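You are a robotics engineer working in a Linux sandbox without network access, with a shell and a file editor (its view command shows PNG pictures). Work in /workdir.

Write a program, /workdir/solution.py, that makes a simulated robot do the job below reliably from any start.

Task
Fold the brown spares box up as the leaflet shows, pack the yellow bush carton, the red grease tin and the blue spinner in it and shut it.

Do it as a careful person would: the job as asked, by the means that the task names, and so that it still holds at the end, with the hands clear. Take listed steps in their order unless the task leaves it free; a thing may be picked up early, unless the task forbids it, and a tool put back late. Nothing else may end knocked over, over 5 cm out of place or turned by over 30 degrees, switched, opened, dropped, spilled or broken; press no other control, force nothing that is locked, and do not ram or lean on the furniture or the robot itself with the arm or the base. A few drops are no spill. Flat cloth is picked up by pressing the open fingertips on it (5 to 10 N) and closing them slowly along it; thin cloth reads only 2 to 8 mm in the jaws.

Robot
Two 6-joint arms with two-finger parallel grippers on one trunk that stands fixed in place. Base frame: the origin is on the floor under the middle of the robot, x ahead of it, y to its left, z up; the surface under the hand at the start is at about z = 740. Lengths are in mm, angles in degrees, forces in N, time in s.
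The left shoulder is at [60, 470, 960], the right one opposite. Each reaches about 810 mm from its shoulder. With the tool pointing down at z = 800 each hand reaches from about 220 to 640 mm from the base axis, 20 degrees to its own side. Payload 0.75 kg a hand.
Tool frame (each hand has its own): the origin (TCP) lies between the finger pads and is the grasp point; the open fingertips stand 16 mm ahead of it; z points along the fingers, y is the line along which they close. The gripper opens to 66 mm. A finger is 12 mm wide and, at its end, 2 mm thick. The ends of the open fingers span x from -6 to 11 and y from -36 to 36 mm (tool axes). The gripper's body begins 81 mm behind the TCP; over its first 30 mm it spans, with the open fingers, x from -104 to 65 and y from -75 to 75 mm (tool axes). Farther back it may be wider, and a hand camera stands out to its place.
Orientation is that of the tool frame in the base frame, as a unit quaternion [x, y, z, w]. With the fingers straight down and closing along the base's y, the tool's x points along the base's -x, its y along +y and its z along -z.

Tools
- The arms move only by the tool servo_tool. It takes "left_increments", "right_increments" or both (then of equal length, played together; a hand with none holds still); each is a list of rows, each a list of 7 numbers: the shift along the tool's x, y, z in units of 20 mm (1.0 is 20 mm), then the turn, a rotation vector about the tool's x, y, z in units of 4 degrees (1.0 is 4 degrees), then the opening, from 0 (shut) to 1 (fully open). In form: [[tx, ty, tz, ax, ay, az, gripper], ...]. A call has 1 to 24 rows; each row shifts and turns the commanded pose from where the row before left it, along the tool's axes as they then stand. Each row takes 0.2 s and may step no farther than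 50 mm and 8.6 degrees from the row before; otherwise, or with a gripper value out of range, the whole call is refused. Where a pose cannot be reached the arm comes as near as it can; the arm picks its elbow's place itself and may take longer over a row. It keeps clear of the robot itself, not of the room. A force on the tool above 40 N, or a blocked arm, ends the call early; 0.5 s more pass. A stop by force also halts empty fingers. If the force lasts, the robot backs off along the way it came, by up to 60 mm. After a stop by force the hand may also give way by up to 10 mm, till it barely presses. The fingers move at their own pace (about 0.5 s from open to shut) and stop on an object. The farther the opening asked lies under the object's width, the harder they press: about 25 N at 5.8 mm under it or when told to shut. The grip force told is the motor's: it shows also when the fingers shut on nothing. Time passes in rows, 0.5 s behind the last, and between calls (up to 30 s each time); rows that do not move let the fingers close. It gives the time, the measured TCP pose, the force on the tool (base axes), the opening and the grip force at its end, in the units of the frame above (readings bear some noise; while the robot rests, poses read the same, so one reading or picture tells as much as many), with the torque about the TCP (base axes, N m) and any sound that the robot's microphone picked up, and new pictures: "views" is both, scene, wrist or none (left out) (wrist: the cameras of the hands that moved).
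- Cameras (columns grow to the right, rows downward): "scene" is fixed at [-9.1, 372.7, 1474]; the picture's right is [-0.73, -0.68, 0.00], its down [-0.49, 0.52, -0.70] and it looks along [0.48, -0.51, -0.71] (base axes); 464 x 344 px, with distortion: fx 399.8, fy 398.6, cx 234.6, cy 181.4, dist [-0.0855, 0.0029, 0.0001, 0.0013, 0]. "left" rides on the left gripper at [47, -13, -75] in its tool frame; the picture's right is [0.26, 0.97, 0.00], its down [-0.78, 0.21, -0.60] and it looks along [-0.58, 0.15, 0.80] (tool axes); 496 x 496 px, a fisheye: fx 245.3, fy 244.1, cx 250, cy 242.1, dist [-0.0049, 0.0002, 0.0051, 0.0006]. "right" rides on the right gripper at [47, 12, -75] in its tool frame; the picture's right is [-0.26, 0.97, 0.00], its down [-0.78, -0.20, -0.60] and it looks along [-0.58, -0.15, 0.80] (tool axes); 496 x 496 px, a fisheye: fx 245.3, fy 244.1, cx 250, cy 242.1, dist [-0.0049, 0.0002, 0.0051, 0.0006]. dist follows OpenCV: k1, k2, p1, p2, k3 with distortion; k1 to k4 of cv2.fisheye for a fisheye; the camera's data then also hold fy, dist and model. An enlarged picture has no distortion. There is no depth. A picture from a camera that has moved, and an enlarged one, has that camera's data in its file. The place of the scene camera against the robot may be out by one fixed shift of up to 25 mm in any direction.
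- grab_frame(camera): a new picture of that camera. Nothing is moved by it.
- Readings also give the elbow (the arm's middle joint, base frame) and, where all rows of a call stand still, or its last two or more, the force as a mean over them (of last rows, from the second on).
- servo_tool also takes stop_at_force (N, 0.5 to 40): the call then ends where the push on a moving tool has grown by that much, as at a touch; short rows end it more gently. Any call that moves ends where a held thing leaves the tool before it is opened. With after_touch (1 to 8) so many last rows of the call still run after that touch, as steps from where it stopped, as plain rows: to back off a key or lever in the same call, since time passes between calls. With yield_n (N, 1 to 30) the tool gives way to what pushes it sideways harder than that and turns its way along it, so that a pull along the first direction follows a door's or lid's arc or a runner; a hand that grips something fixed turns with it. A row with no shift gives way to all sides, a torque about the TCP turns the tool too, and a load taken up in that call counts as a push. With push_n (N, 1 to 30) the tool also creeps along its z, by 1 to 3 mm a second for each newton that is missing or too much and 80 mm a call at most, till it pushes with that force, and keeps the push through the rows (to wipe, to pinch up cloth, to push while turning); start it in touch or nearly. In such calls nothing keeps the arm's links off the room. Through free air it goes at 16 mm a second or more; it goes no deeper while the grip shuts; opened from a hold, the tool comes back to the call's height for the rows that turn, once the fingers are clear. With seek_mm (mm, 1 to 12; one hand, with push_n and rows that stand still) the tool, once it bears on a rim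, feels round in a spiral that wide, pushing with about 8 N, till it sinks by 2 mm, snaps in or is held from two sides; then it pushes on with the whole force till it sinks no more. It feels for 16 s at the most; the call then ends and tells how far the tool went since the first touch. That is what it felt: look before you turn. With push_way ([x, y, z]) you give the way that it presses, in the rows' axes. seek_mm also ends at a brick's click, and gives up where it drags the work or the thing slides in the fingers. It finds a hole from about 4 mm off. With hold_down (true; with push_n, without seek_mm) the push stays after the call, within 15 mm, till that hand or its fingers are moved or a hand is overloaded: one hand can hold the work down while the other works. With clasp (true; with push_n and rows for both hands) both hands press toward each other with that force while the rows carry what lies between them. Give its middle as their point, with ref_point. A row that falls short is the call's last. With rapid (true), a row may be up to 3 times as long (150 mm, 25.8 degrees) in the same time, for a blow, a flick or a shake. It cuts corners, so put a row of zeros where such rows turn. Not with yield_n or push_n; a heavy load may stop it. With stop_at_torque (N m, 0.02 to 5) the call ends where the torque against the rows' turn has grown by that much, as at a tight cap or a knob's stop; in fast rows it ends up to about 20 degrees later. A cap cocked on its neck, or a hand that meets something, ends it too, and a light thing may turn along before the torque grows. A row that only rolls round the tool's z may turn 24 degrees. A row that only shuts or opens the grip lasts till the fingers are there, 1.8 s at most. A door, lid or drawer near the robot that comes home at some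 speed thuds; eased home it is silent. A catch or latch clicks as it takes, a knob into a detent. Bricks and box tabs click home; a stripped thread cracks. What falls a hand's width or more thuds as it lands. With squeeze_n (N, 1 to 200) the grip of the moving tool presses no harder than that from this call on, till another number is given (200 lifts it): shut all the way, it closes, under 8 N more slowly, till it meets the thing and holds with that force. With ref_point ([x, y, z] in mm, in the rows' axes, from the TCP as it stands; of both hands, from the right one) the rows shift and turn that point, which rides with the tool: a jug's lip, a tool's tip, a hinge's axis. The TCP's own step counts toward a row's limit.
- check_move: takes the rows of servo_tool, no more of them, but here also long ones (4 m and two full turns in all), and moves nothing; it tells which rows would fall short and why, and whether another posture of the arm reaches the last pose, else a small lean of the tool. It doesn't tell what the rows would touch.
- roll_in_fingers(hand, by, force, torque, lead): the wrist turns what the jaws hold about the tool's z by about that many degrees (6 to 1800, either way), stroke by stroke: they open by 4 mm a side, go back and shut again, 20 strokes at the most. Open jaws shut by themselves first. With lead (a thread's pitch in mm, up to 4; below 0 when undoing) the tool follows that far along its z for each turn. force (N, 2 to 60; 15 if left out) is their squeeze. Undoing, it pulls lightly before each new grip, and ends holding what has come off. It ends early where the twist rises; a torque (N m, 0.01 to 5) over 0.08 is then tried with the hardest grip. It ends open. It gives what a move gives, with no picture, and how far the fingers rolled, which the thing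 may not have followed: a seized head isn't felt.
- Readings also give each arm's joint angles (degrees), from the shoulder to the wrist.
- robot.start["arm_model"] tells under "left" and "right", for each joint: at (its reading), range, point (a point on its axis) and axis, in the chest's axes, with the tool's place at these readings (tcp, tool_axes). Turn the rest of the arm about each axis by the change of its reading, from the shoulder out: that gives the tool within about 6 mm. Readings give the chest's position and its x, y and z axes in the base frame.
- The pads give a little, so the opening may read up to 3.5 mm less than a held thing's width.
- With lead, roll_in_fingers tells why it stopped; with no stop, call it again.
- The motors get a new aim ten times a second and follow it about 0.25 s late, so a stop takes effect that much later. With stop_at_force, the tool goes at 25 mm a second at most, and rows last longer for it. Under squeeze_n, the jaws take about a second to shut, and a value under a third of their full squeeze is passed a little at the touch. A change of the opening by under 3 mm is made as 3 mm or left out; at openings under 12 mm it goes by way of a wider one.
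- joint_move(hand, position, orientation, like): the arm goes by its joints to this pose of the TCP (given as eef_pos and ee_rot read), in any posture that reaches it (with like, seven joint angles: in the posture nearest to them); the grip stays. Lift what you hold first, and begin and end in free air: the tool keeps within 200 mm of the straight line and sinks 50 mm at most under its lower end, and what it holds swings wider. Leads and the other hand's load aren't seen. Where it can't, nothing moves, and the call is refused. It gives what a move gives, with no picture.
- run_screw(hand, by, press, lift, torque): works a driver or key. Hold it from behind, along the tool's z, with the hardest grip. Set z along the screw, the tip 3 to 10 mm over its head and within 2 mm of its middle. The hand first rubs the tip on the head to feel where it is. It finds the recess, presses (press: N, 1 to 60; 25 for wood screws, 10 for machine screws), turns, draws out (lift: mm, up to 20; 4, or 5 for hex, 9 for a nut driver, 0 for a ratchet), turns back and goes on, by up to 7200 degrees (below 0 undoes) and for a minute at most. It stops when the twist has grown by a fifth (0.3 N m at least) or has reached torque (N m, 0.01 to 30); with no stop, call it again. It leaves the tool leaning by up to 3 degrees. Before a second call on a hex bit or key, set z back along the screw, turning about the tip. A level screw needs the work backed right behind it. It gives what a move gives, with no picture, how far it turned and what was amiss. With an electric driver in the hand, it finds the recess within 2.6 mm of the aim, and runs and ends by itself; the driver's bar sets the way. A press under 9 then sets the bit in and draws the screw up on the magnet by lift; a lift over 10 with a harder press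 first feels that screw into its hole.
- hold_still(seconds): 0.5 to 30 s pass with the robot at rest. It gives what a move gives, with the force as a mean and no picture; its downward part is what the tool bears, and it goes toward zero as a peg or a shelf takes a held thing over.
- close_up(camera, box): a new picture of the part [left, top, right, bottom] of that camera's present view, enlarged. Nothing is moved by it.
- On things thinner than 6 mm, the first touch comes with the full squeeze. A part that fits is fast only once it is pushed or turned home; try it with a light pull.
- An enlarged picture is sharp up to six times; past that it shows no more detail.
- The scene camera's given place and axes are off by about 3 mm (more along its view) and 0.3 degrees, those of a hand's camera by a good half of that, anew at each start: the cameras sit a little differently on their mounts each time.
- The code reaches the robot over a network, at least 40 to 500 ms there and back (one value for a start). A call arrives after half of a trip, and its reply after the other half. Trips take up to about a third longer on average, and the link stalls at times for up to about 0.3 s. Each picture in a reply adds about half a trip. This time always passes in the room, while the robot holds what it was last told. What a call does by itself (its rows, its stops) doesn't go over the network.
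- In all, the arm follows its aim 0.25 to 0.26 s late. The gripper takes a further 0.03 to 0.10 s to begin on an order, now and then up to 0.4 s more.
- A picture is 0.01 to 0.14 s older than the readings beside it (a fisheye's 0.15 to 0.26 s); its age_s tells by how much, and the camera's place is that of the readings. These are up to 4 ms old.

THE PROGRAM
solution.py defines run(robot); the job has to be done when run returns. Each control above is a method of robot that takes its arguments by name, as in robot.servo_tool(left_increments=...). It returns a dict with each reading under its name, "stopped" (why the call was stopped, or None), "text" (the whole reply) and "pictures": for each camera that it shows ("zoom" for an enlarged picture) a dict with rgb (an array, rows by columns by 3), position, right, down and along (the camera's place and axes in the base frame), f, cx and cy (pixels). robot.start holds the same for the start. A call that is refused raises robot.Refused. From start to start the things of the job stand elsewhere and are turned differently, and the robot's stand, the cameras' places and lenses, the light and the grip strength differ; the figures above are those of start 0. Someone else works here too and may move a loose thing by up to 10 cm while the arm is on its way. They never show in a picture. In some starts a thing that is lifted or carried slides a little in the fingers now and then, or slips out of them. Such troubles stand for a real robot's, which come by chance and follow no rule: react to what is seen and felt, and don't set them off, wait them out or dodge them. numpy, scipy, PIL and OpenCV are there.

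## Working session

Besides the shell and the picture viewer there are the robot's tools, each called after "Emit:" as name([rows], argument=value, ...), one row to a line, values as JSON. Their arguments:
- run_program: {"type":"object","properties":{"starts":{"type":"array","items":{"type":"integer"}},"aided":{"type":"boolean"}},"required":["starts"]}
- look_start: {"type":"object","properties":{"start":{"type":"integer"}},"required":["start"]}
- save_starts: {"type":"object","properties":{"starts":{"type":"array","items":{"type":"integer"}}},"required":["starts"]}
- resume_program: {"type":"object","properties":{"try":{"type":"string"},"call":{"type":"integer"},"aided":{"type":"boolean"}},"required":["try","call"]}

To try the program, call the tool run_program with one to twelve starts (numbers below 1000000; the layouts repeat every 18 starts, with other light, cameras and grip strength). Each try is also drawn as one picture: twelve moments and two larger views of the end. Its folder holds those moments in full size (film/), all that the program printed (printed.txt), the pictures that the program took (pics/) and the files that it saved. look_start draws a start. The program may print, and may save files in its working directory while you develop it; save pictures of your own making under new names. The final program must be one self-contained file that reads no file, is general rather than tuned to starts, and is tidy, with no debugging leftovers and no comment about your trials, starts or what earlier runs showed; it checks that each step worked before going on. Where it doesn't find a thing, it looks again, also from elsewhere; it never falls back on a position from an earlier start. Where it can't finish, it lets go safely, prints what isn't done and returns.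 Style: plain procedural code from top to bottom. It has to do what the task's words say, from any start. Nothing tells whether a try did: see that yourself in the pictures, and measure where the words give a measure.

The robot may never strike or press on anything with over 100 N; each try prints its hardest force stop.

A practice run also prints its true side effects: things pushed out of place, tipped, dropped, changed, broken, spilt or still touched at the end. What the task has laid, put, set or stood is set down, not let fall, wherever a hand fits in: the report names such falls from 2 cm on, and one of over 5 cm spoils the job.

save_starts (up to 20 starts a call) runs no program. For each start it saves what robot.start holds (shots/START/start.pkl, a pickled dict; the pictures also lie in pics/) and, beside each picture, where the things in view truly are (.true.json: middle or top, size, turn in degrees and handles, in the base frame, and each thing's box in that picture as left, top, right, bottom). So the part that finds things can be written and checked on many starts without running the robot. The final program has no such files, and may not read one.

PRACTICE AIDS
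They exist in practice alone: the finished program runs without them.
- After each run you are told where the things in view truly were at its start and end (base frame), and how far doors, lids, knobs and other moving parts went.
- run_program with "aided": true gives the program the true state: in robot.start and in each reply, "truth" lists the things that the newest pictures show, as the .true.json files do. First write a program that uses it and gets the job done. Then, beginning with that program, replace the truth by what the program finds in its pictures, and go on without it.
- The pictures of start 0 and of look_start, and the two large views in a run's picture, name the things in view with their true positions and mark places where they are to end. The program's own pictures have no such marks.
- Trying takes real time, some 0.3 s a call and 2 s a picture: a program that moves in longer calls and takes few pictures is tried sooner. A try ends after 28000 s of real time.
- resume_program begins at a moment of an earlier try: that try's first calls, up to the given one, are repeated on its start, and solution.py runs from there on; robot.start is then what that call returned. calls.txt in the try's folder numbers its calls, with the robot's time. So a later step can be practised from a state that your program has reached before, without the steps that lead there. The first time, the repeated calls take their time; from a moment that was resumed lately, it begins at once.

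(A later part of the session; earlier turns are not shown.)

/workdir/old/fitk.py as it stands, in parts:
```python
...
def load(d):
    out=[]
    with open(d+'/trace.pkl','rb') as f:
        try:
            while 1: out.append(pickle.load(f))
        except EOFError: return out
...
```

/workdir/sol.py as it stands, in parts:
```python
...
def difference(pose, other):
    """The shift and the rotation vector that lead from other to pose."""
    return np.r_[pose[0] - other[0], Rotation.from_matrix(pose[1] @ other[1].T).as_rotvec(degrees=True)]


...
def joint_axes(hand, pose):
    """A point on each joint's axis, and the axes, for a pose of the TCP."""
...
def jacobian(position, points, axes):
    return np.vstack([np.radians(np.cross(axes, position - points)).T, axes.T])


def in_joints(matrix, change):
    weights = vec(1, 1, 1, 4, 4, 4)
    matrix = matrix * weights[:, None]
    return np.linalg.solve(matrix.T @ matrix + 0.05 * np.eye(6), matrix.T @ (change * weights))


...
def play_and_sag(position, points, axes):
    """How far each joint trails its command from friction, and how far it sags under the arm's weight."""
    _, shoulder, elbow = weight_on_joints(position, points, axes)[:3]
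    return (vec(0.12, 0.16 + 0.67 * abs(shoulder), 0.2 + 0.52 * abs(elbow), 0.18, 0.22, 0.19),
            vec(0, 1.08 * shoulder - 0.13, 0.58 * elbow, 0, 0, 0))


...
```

View /workdir/runs/089_start14/film.png

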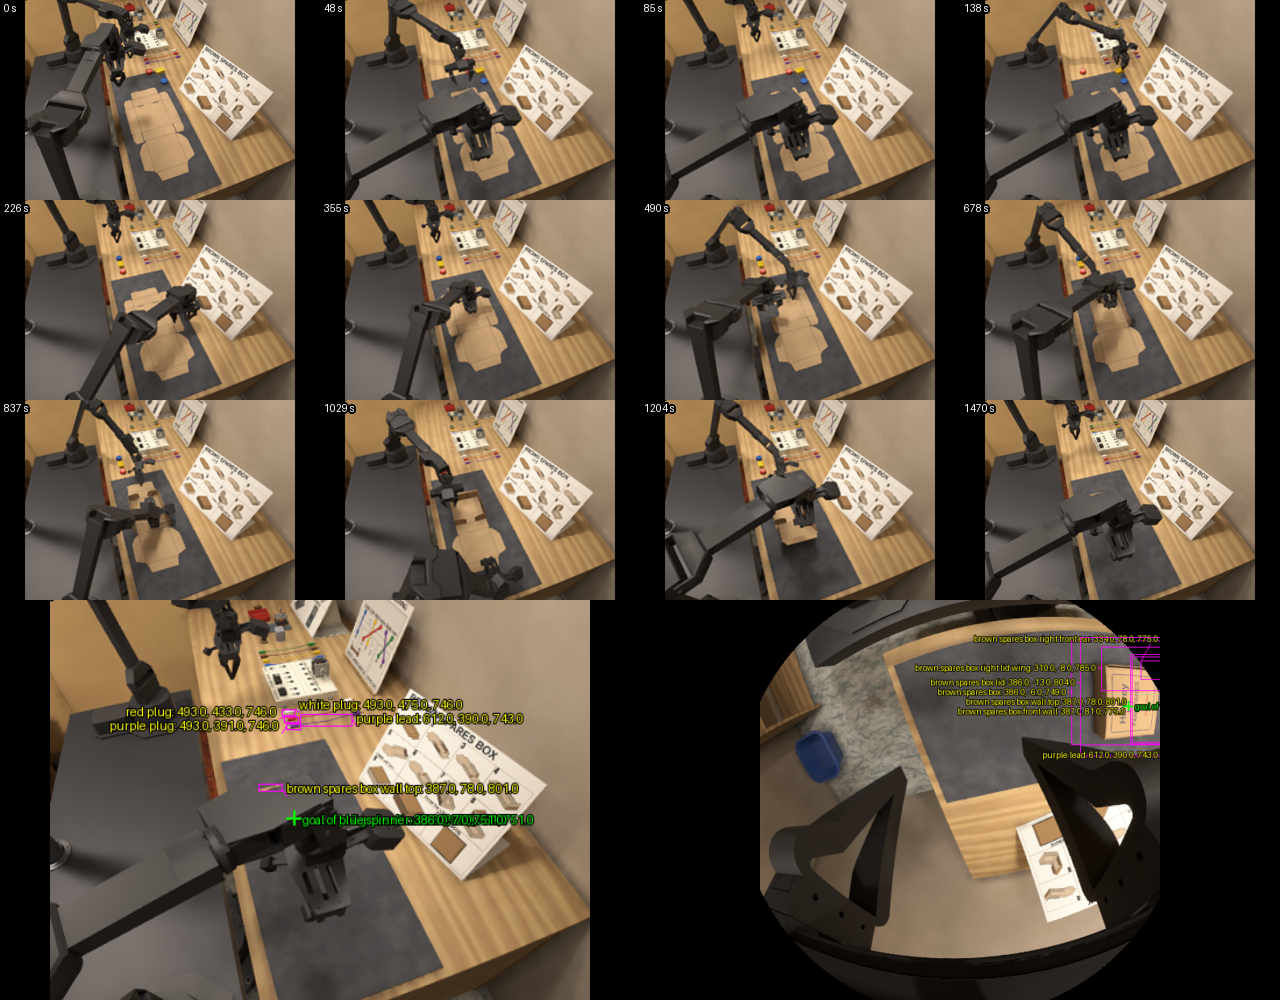

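```bash
cd /workdir; f(){ sed -E 's/ +/ /g' | cut -c1-${1:-140}; }; echo S0; awk '/== step 5/{f=1} /== step 6/{f=0} f' runs/089_start0/log.txt | grep -E 'seat|>>|look' | f | tail -22; grep -E 'fw=|TROUBLE' runs/089_start0/log.txt | tail -5 | f;  grep -B12 TROUBLE runs/089_start0/log.txt | f; echo S1; grep -E '## look|!!' runs/089_start1/log.txt | f; echo S10; tail -12 runs/089_start10/log.txt | f 200
```

```text
S0
## look 407 r True [382.3 -1.8] -1.9 err [0. 0. 0.] fw=3
419 look>travel l [-13. 70. 151.] e [-2.6 0.2 0.8] Fz -2 g 65.7 | box-0,-1,-0 
## look 421 l True [382.1 -2.8] -2.2 err [0. 0. 0.] fw=48 top=1 in=1
 >> 436 stopped in row 3 (left hand): the held thing left the tool; the commanded pose is now the measured one
439 seat_front l [-1. 78. 23.] e [-1.1 2.2 8.7] Fz 25 g 19.1 | box0,-1,-0 in=65 top=95
440 seat_front>lean_by l [-1. 79. 23.] e [-1. 0.7 0.1] Fz 1 g 17.2 | box0,-1,-0 in=74 top=89
441 seat_front>lean_by l [-1. 80. 24.] e [-1.2 0.7 0. ] Fz 0 g 15.1 | box0,-1,-0 in=86 top=81
442 seat_front>lean_by l [-1. 81. 24.] e [-1.2 0.1 0.1] Fz 0 g 13.0 | box0,-1,-0 in=96 top=75
443 seat_front>lean_by l [-1. 81. 24.] e [-1.3 -0.3 0.1] Fz 1 g 11.5 | box0,-1,-0 fw=90 in=107 top=70
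444 seat_front>lean_by l [-1. 82. 24.] e [-1.2 -0.2 0.5] Fz 11 g 9.9 | box0,-1,-0 
445 seat_front>lean_by l [-1. 83. 23.] e [-1.2 -0.5 0.5] Fz 12 g 9.3 | box0,-1,-0 sF=88 sN=88
446 seat_front l [-1. 83. 23.] e [-1.1 -0.6 0.4] Fz 15 g 9.4 | box0,-1,0 in=109
447 seat_front l [-1. 83. 23.] e [-1.1 -0.5 1.9] Fz 15 g 9.4 | box0,-1,0 
448 seat_front l [-1. 83. 19.] e [-1.4 -0.4 -1.6] Fz 16 g 9.8 | box0,-1,0 
449 seat_front l [-3. 83. 10.] e [-3.1 -0.3 -7. ] Fz 18 g 10.0 | box0,-1,0 
450 seat_front l [-4. 83. 11.] e [-0.6 0.5 0.5] Fz -9 g 8.8 | box-0,-1,-0 
451 seat_front l [-3. 85. 12.] e [0.1 1.9 1.2] Fz -4 g 15.9 | box-0,-1,0 
452 seat_front l [-3. 84. 12.] e [0.5 1.7 1.6] Fz -3 g 29.8 | box-0,-1,0 
453 seat_front l [ -0. 83. 110.] e [-0.4 -0. -0.4] Fz -6 g 29.8 | box-0,-1,0 
 >> anchor left [ 0. 0.1 0.5 -0. 0.1 -0. ]
455 look>travel l [-11. 71. 149.] e [-0.7 0.5 -0.5] Fz -1 g 65.8 | box-0,-1,0 
## look 457 l True [382. -3.6] -1.9 err [0. 0. 0.] fw=90 top=70 in=108
595 fold_tuck r [ 1. -241. 159.] e [1.2 0.4 1.4] Fz 0 g 1.9 | box-0,-0,-0 fw=39 lid=1 tk=78
598 fold_tuck r [ -1. -230. 169.] e [-0.8 0.3 0.8] Fz -2 g 1.9 | box-1,-1,-0 fw=36 sF=91 lid=-0 tk=80 top=59
605 lift_off l [ -0. 105. 127.] e [ 0. 1.1 -0.3] Fz -8 g 0.0 | box0,-0,0 fw=41 in=64 sF=85 sN=87 top=55
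## TROUBLE 623 pack>take the blue spinner is not in the fingers
== end 623 1136.5 cpu 24 sN=87 eNF=88 eNB=89 fw=41 top=55 bk=37 in=64 sF=85 eFB=88 lid=-0 wN=93 wF=93 eFF=89 tk=78
610 lies_inside>travel l [-11. 71. 149.] e [-1.2 1.1 -1. ] Fz 0 g 65.5 | box0,0,-0 
## spot 612 blue spinner None
613 travel l [-31. 201. 120.] e [-1.2 0.6 -0. ] Fz -3 g 65.5 | box0,0,0 
614 pack>take>hover>travel l [-81. 448. 61.] e [ 0.3 -1.3 -1.9] Fz 5 g 65.5 | box0,-0,0 
## spot 616 blue spinner (array([322., 427., 750.]), 180) err [-1.3 -0.3 0. ] tilt 0
617 pack>take>settle l [-81. 425. 31.] e [-1.4 -1.8 -1.6] Fz 4 g 65.5 | box0,-0,0 
618 pack>take>settle l [-81. 427. 32.] e [-1.7 -0.6 -1.3] Fz -9 g 65.5 | box0,-0,0 
619 pack>take>settle l [-80. 427. 32.] e [-0.2 -0.3 -0.6] Fz -8 g 65.5 | box0,-0,0 
620 pack>take>settle l [-81. 427. 11.] e [-1. -0.2 -0.6] Fz 5 g 65.5 | box0,-0,0 
621 pack>take>settle l [-80. 427. 4.] e [-0.6 -0.3 -0.7] Fz 3 g 65.5 | box0,-0,0 
622 pack>take l [-80. 426. -4.] e [-0.3 -1.1 0.1] Fz 5 g 65.5 | box0,-0,0 
623 pack>take l [-79. 427. -5.] e [ 1.2 0.1 -0.5] Fz 4 g 0.0 | box0,-0,0 
## TROUBLE 623 pack>take the blue spinner is not in the fingers
S1
## look 137 r True [ 446.8 -204.9] 0.0 err [0. 0. 0.] 
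## look 150 r True [449.8 -65.5] 0.7 err [0. 0. 0.] 
## look 163 r True [429.8 -64.2] -4.1 err [0. 0. 0.] 
## look 175 r True [429.4 -64.2] -4.2 err [0. 0. 0.] 
## look 186 r True [427.8 -63.6] -3.9 err [0. 0. 0.] 
 !! right square_blank>push_blank>travel Lmax=580
## look 198 r True [425.6 -62.9] -3.6 err [0. 0. 0.] 
## look 210 r True [425.2 -62.7] -3.6 err [0. 0. 0.] 
## look 219 r True [424. -62.3] -3.5 err [0. 0. 0.] 
## look 231 r True [423.4 -62.1] -3.5 err [0. 0. 0.] 
## look 243 r True [423.4 -62.1] -3.5 err [0. 0. 0.] 
S10
139 square_blank>push_blank r [ -3. -222. 3.] e [ 3.9 -9.4 0.4] Fz 10 g 66.1 | box3,88,-1 
140 square_blank>push_blank r [ -8. -220. 62.] e [-1.4 0.2 -0.1] Fz -9 g 65.8 | box2,93,-1 
141 square_blank>look>travel r [-13. -50. 148.] e [-3. 0.2 -1.8] Fz 0 g 65.8 | box2,93,-1 
## look 143 r True [354.5 -5.9] -0.9 err [0. 0. 0.] 
144 square_blank>push_blank>travel r [-112. -123. 50.] e [-0.3 -3.3 -2.2] Fz 2 g 65.8 | box0,0,0 
 >> 145 right hand out of reach, approached as far as the arm can: row 2 (row 2: the arm would meet the robot's body; short by 19.0 mm and 0.0 degrees)
## TROUBLE 145 square_blank>push_blank>settle a pose was out of reach
145 square_blank>push_blank>settle r [-111. -121. 26.] e [ 0.6 -0.6 19.5] Fz 4 g 65.8 | box0,0,0 
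## PRINT While bringing the blank within reach: a pose was out of reach.
## LET GO
## EXC SystemError('strict') ['run:1527', 'attempt:1517']
== end 145 247.6 cpu 11 in=-0 sN=0 eNF=-0 top=-0 fw=0 eNB=0 eFF=-0 bk=0 eFB=0 sF=0 lid=0 wF=-0 wN=0 tk=-0
```

```bash
cd /workdir; f(){ sed -E 's/ +/ /g; s/square_blank>//; s/seat_front>//; s/box-?[0-9],-?[0-9],-?[0-9] //' | cut -c1-${1:-140}; }; for s in 088_start11 089_start5 089_start14; do echo $s; awk '/== step 5/{f=1} /== step 6/{f=0} f' runs/$s/log.txt | grep -E 'seat|>>.*(click|force)' | f 110 | head -13; done; echo S1; sed -n '/look 150 /,/look 186 /p' runs/089_start1/log.txt | grep -v look | f; grep -h '!!' runs/089_start{0,5,14}/log.txt | f | sort | uniq -c
```

```text
088_start11
451 seat_front l [ 0. 78. 23.] e [0.2 2.5 8.6] Fz 26 g 19.8 | fw=90 in=62 top=96
452 lean_by l [ 0. 80. 23.] e [ 0.3 2. -0.5] Fz -1 g 18.0 | fw=89 in=68 eFF=90 top=93
453 lean_by l [ 0. 81. 23.] e [ 0. 2.1 -0.4] Fz -2 g 16.1 | in=80 top=85
454 lean_by l [-0. 82. 23.] e [-0.1 1.8 -0.8] Fz -1 g 14.0 | in=90 top=78
455 lean_by l [-0. 83. 24.] e [-0.3 1.7 -0.4] Fz 0 g 12.7 | in=100 top=72
456 lean_by l [-0. 83. 24.] e [-0.4 0.9 -0.6] Fz -1 g 12.9 | in=105 top=70
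457 lean_by l [-0. 83. 23.] e [-0.1 1.9 -0.2] Fz 11 g 10.7 | 
458 lean_by l [ 0. 83. 22.] e [ 0.1 0.5 -0.2] Fz 9 g 10.3 | fw=90 in=107
459 seat_front l [ 0. 84. 22.] e [ 0.3 0.9 -1. ] Fz 11 g 8.9 | in=104 top=77
 >> 460 heard: click, click
460 seat_front l [ 0. 84. 20.] e [0.4 1.2 0.6] Fz 12 g 9.0 | in=101 top=80
461 seat_front l [-0. 85. 15.] e [-0.2 1.6 -3. ] Fz 14 g 9.2 | 
462 seat_front l [-3. 85. 2.] e [ -3.3 1.5 -11.1] Fz 14 g 9.2 | in=99 top=81
089_start5
490 seat_front l [ 1. 77. 21.] e [1.1 1.3 7.5] Fz 25 g 19.5 | fw=90 in=65 top=94
491 lean_by l [ 1. 79. 22.] e [ 1. 0.6 -0.3] Fz 1 g 17.7 | in=73 top=90
492 lean_by l [ 1. 80. 22.] e [ 0.9 0.6 -0.3] Fz 0 g 15.6 | fw=89 in=84 top=82
493 lean_by l [ 1. 81. 23.] e [ 0.8 0.7 -0.1] Fz -1 g 13.0 | in=96 top=75
494 lean_by l [ 1. 82. 23.] e [ 0.8 -0. -0. ] Fz 0 g 11.7 | in=107 top=70
495 lean_by l [ 1. 82. 23.] e [ 1. -0. 0.4] Fz 11 g 10.1 | 
496 lean_by l [ 1. 83. 22.] e [0.9 0.1 0.4] Fz 9 g 8.6 | sF=88 top=73
497 seat_front l [ 1. 83. 22.] e [0.9 0.1 0.3] Fz 3 g 8.3 | 
498 seat_front l [ 1. 83. 22.] e [1. 0. 2.1] Fz 13 g 8.3 | 
499 seat_front l [ 1. 83. 22.] e [1. 0.1 1.7] Fz 19 g 8.6 | in=104 top=76
 >> 500 heard: click, click
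500 seat_front l [-5. 83. 5.] e [ -4.9 0.2 -15. ] Fz 9 g 9.1 | in=97 top=83
501 seat_front l [-5. 83. 4.] e [-0.4 -0.2 -0.5] Fz -13 g 9.1 | 
089_start14
468 seat_front l [-2. 76. 14.] e [-1.7 -0.1 -0.1] Fz 9 g 21.0 | in=69 top=92
469 lean_by l [-2. 82. 15.] e [-2. 4.5 0.3] Fz -1 g 8.4 | in=107 top=74
470 lean_by l [-2. 82. 15.] e [-2.1 -2. 0.2] Fz -5 g 9.1 | 
471 lean_by l [-4. 83. 14.] e [-3.7 -0.6 0.6] Fz 10 g 8.4 | in=102 top=79
 >> 472 heard: click, click
472 seat_front l [-4. 83. 14.] e [-3.6 -0.4 0.4] Fz 10 g 8.8 | 
473 seat_front l [-3. 83. 13.] e [-3.3 -0.4 0.9] Fz 10 g 8.8 | 
474 seat_front l [-4. 83. 8.] e [-3.9 -0.4 -3.6] Fz 11 g 9.1 | 
475 seat_front l [-5. 83. 1.] e [-5.3 -0.4 -4.4] Fz 20 g 9.1 | 
476 seat_front l [-6. 83. 1.] e [-0.3 0.2 0.2] Fz -11 g 8.8 | 
477 seat_front l [-5. 84. 2.] e [0.3 1.3 0.7] Fz -7 g 15.7 | in=99
478 seat_front l [-5. 84. 2.] e [0.6 1.5 1.1] Fz -7 g 29.7 | 
479 seat_front l [ -1. 84. 111.] e [-1. 0.5 1.4] Fz -7 g 29.7 | 
S1
151 push_blank>travel r [ 110. -119. 53.] e [-1.5 1.4 -0.6] Fz 1 g 65.5 | 
152 push_blank>settle r [ 113. -121. 7.] e [ 1.5 -0.8 -0.4] Fz 4 g 65.5 | 
153 push_blank>settle r [ 114. -120. 7.] e [ 1.9 -0.3 -1.1] Fz -6 g 65.5 | 
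154 push_blank>settle r [ 114. -119. 8.] e [2.1 0.6 0.6] Fz -6 g 65.5 | 
155 push_blank>settle r [ 114. -119. 9.] e [1.8 0.9 0.8] Fz -6 g 65.5 | 
156 push_blank r [ 100. -121. 3.] e [-0.4 -1.3 -0.3] Fz -6 g 65.5 | 
157 push_blank r [ 78. -112. 5.] e [1.2 0.2 1. ] Fz -5 g 65.5 | box-14,1,-4 
158 push_blank r [ 58. -103. 6.] e [2.7 1.1 1.8] Fz -6 g 65.5 | box-19,1,-5 
159 push_blank r [ 39. -97. 5.] e [ 4.6 -0.3 1.7] Fz -5 g 65.5 | box-20,2,-5 
160 push_blank r [ 43. -97. 61.] e [ 1.1 0. -2.4] Fz -8 g 65.5 | box-20,2,-5 
164 push_blank>travel r [114. -71. 54.] e [ 0.8 -1. 0.4] Fz 1 g 65.5 | 
165 push_blank>settle r [113. -72. 6.] e [-0.4 -2.3 -1.6] Fz 4 g 65.5 | 
166 push_blank>settle r [111. -71. 4.] e [-2.9 -1.3 -3.9] Fz 4 g 65.5 | 
167 push_blank>settle r [111. -72. 4.] e [-2.3 -1.8 -3.7] Fz 3 g 65.5 | 
168 push_blank>settle r [113. -70. 8.] e [-0.2 -0.5 0.4] Fz 2 g 65.5 | 
169 push_blank r [104. -70. 5.] e [1.1 0.4 1.6] Fz -6 g 65.5 | 
170 push_blank r [ 83. -63. 5.] e [ 4.1 -1.6 1.6] Fz -6 g 65.5 | 
171 push_blank r [ 60. -52. 5.] e [1.2 0.4 1.4] Fz -6 g 65.5 | 
172 push_blank r [ 69. -51. 67.] e [1.5 0.7 3.3] Fz -8 g 65.5 | 
176 push_blank>travel r [114. -70. 54.] e [ 0.2 -0.3 0.2] Fz 1 g 65.5 | 
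177 push_blank>settle r [113. -70. 10.] e [-0.6 0. 1.8] Fz 4 g 65.5 | 
178 push_blank>settle r [113. -71. 7.] e [-0.7 -0.6 -0.9] Fz 3 g 65.5 | 
179 push_blank>settle r [114. -70. 8.] e [0.5 0.2 0.4] Fz 2 g 65.5 | 
180 push_blank r [103. -70. 4.] e [1. 0.2 0.1] Fz -6 g 65.5 | 
181 push_blank r [ 79. -61. 5.] e [0.2 0.2 1.5] Fz -6 g 65.5 | 
182 push_blank r [ 62. -53. 5.] e [ 2.5 -0.7 1.5] Fz -6 g 65.5 | 
183 push_blank r [ 67. -53. 65.] e [-0.4 -1. 0.8] Fz -7 g 65.5 | 
      2  !! left fold_ear Lmax=584
      1  !! right fold_ear hands=13
      4  !! right fold_ear hands=14
      1  !! right fold_ear hands=15
      1  !! right fold_side>crack_side pitch=10
      1  !! right fold_side>sweep_side plat=193
      4  !! right fold_side>sweep_side>settle plat=190
      1  !! right fold_wing Lmin=205
      1  !! right fold_wing Lmin=209
      1  !! right fold_wing Lmin=214
      1  !! right fold_wing Lmin=216
      2  !! right fold_wing Lmin=222
      1  !! right fold_wing>settle Lmin=207
      3  !! right fold_wing>settle Lmin=216
      1  !! right fold_wing>settle Lmin=224
      1  !! right fold_wing>travel Lmin=220
      1  !! right fold_wing>travel Lmin=228
      1  !! right push_blank Lmax=582
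      1  !! right push_blank Lmax=585
      1  !! right push_blank Lmax=593
      4  !! right push_blank>settle Lmax=593
      1  !! right push_blank>travel Lmax=593
```

```bash
cd /workdir; grep -h anchor runs/089_start{0,5,14}/log.txt runs/088_start11/log.txt | sed -E 's/ +/ /g' | cut -c11-70 | tr '\n' ';'; echo; grep -h '>>' runs/089_*/log.txt | grep -v anchor | sed -E 's/ +/ /g; s/[0-9]+//g' | cut -c1-110| sort | uniq -c; sed -n '/>> 449/,/^466/p' runs/088_start11/log.txt | grep ' r \[' | cut -c1-100
cat > tf.py <<'E'
"""friction model residuals"""
import sys,glob,pickle; from sol import *
np.set_printoptions(precision=2,suppress=True,linewidth=200)
for r in sorted(sum((glob.glob(f'runs/{a}') for a in sys.argv[1:]),[])):
    T=[]; f=open(r+'/trace.pkl','rb')
    while 1:
        try: T.append(pickle.load(f))
        except EOFError: break
    for h in HANDS:
        R=[]
        for t in T:
            if t['hand']!=h or not t['anchored'] or t['load'].any() or not t['where'].endswith('travel') or len(t['rows'])<5: continue
            j=joint_axes(h,t['read']); J=jacobian(t['read'][0],*j); lead=in_joints(J,difference(t['cmd'],t['read'])); sl,sag=play_and_sag(t['read'][0],*j)
            x=np.array(t['rows'])[-4:-1,:6].sum(0); m=in_joints(J,np.r_[t['cmd'][1]@x[:3]*20,t['cmd'][1]@x[3:]*4]); R.append((lead-sag,sl*np.sign(m),abs(m)>3))
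        L,S,K=map(np.array,zip(*R)); o=[]
        for k in range(6):
            A=np.c_[S[K[:,k],k],np.ones(K[:,k].sum())]; c=np.linalg.lstsq(A,L[K[:,k],k],rcond=None)[0]; o.append((*c,np.std(A@c-L[K[:,k],k])))
        print(r[5:],h[0],len(L),*np.array(o).T)
E
python3 tf.py '089*' 088_start11
```

```text
 left [ 0. 0.2 -2. 0.2 0.1 0.1]; right [ 0.1 -0.2 -3.3 -0.1 0.1 -0.1]; left [ 0. 0.1 0.5 -0. 0.1 -0. ]; right [ 0. -0.2 1.8 0. 0. 0. ]; left [-0.1 -0.3 -2.4 0.3 0.2 -0. ]; right [ 0.1 0.2 -2. -0.2 0.1 0. ]; left [ 0.1 -0.3 1.9 0. 0.1 0.1]; right [-1.6 -1.5 -0.2 -0.5 0.5 -0.1]; left [ 0. -0.1 -1.6 0.1 0.1 -0. ]; right [ 0.4 0.3 -3.3 -0.1 0.1 -0. ]; left [ 0. 0.1 -2.2 0.2 0.2 -0. ]; right [-0.3 -0.1 -4. -0.3 0.2 0. ]; left [ 0.3 -0.8 3.3 -0.3 0. -0.1]; right [-0.4 -0.5 0.9 0. 0. 0. ];
      2  >>  heard: click, click
      1  >>  right hand out of reach, approached as far as the arm can: row  (row : the arm would meet the robot's bod
      3  >>  stopped in row  (left hand): the held thing left the tool; the commanded pose is now the measured one
465 seat_front>grip r [  1. -27.   2.] e [-0.   0.3 -0.9] Fz 24 g 0.0 | box0,-0,0 
088_start11 l 69 [0.66 0.9  0.69 1.24 0.6  1.16] [ 0.08 -0.01  0.1  -0.18 -0.2   0.13] [0.15 0.2  0.27 0.23 0.25 0.26]
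088_start11 r 58 [0.39 0.93 0.98 1.43 1.32 1.04] [-0.    0.02 -0.11  0.07  0.01  0.06] [0.15 0.22 0.35 0.25 0.22 0.28]
089_start0 l 44 [0.63 1.04 1.14 1.28 0.82 0.78] [ 0.1   0.1  -0.2  -0.12  0.01  0.12] [0.16 0.14 0.22 0.17 0.21 0.27]
089_start0 r 57 [0.89 0.99 0.5  1.66 0.54 1.3 ] [ 0.01 -0.07  0.17  0.15 -0.13 -0.07] [0.13 0.19 0.28 0.17 0.31 0.25]
089_start1 l 19 [0.23 1.09 0.98 1.98 0.79 0.69] [-0.08  0.03 -0.21  0.01 -0.02  0.02] [0.21 0.23 0.28 0.32 0.23 0.35]
089_start1 r 29 [0.77 1.1  1.13 1.53 1.03 1.02] [-0.14 -0.05  0.17  0.11 -0.27 -0.2 ] [0.31 0.25 0.38 0.18 0.24 0.31]
089_start10 l 19 [0.53 0.92 0.88 1.75 0.74 0.62] [-0.11  0.13 -0.27 -0.05  0.08 -0.22] [0.27 0.32 0.37 0.12 0.35 0.28]
089_start10 r 13 [0.56 1.11 1.   0.73 1.15 1.11] [-0.07  0.07  0.02  0.13 -0.12 -0.13] [0.21 0.29 0.33 0.17 0.13 0.2 ]
089_start14 l 61 [0.79 0.96 0.97 1.15 0.69 1.1 ] [ 0.12  0.17 -0.06 -0.09 -0.05  0.1 ] [0.14 0.26 0.42 0.28 0.36 0.3 ]
089_start14 r 65 [1.47 1.   0.86 1.86 1.05 1.5 ] [-0.01 -0.07  0.27  0.13 -0.2  -0.13] [0.22 0.3  0.48 0.2  0.37 0.34]
089_start2 l 18 [0.61 0.89 1.12 2.19 1.56 1.25] [ 0.08  0.17  0.04 -0.01 -0.18  0.01] [0.2  0.34 0.44 0.29 0.31 0.29]
089_start2 r 8 [-0.29  0.87  0.57  2.35  0.01  0.42] [ 0.12 -0.08  0.07  0.01 -0.13 -0.05] [0.15 0.08 0.12 0.19 0.15 0.31]
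089_start5 l 61 [1.05 0.97 0.91 1.55 0.87 1.27] [ 0.08  0.02 -0.05 -0.11  0.01  0.07] [0.16 0.25 0.35 0.24 0.24 0.29]
089_start5 r 68 [0.66 0.85 0.92 1.33 1.15 0.97] [-0.    0.07 -0.12  0.06 -0.    0.08] [0.16 0.27 0.38 0.2  0.29 0.29]
```

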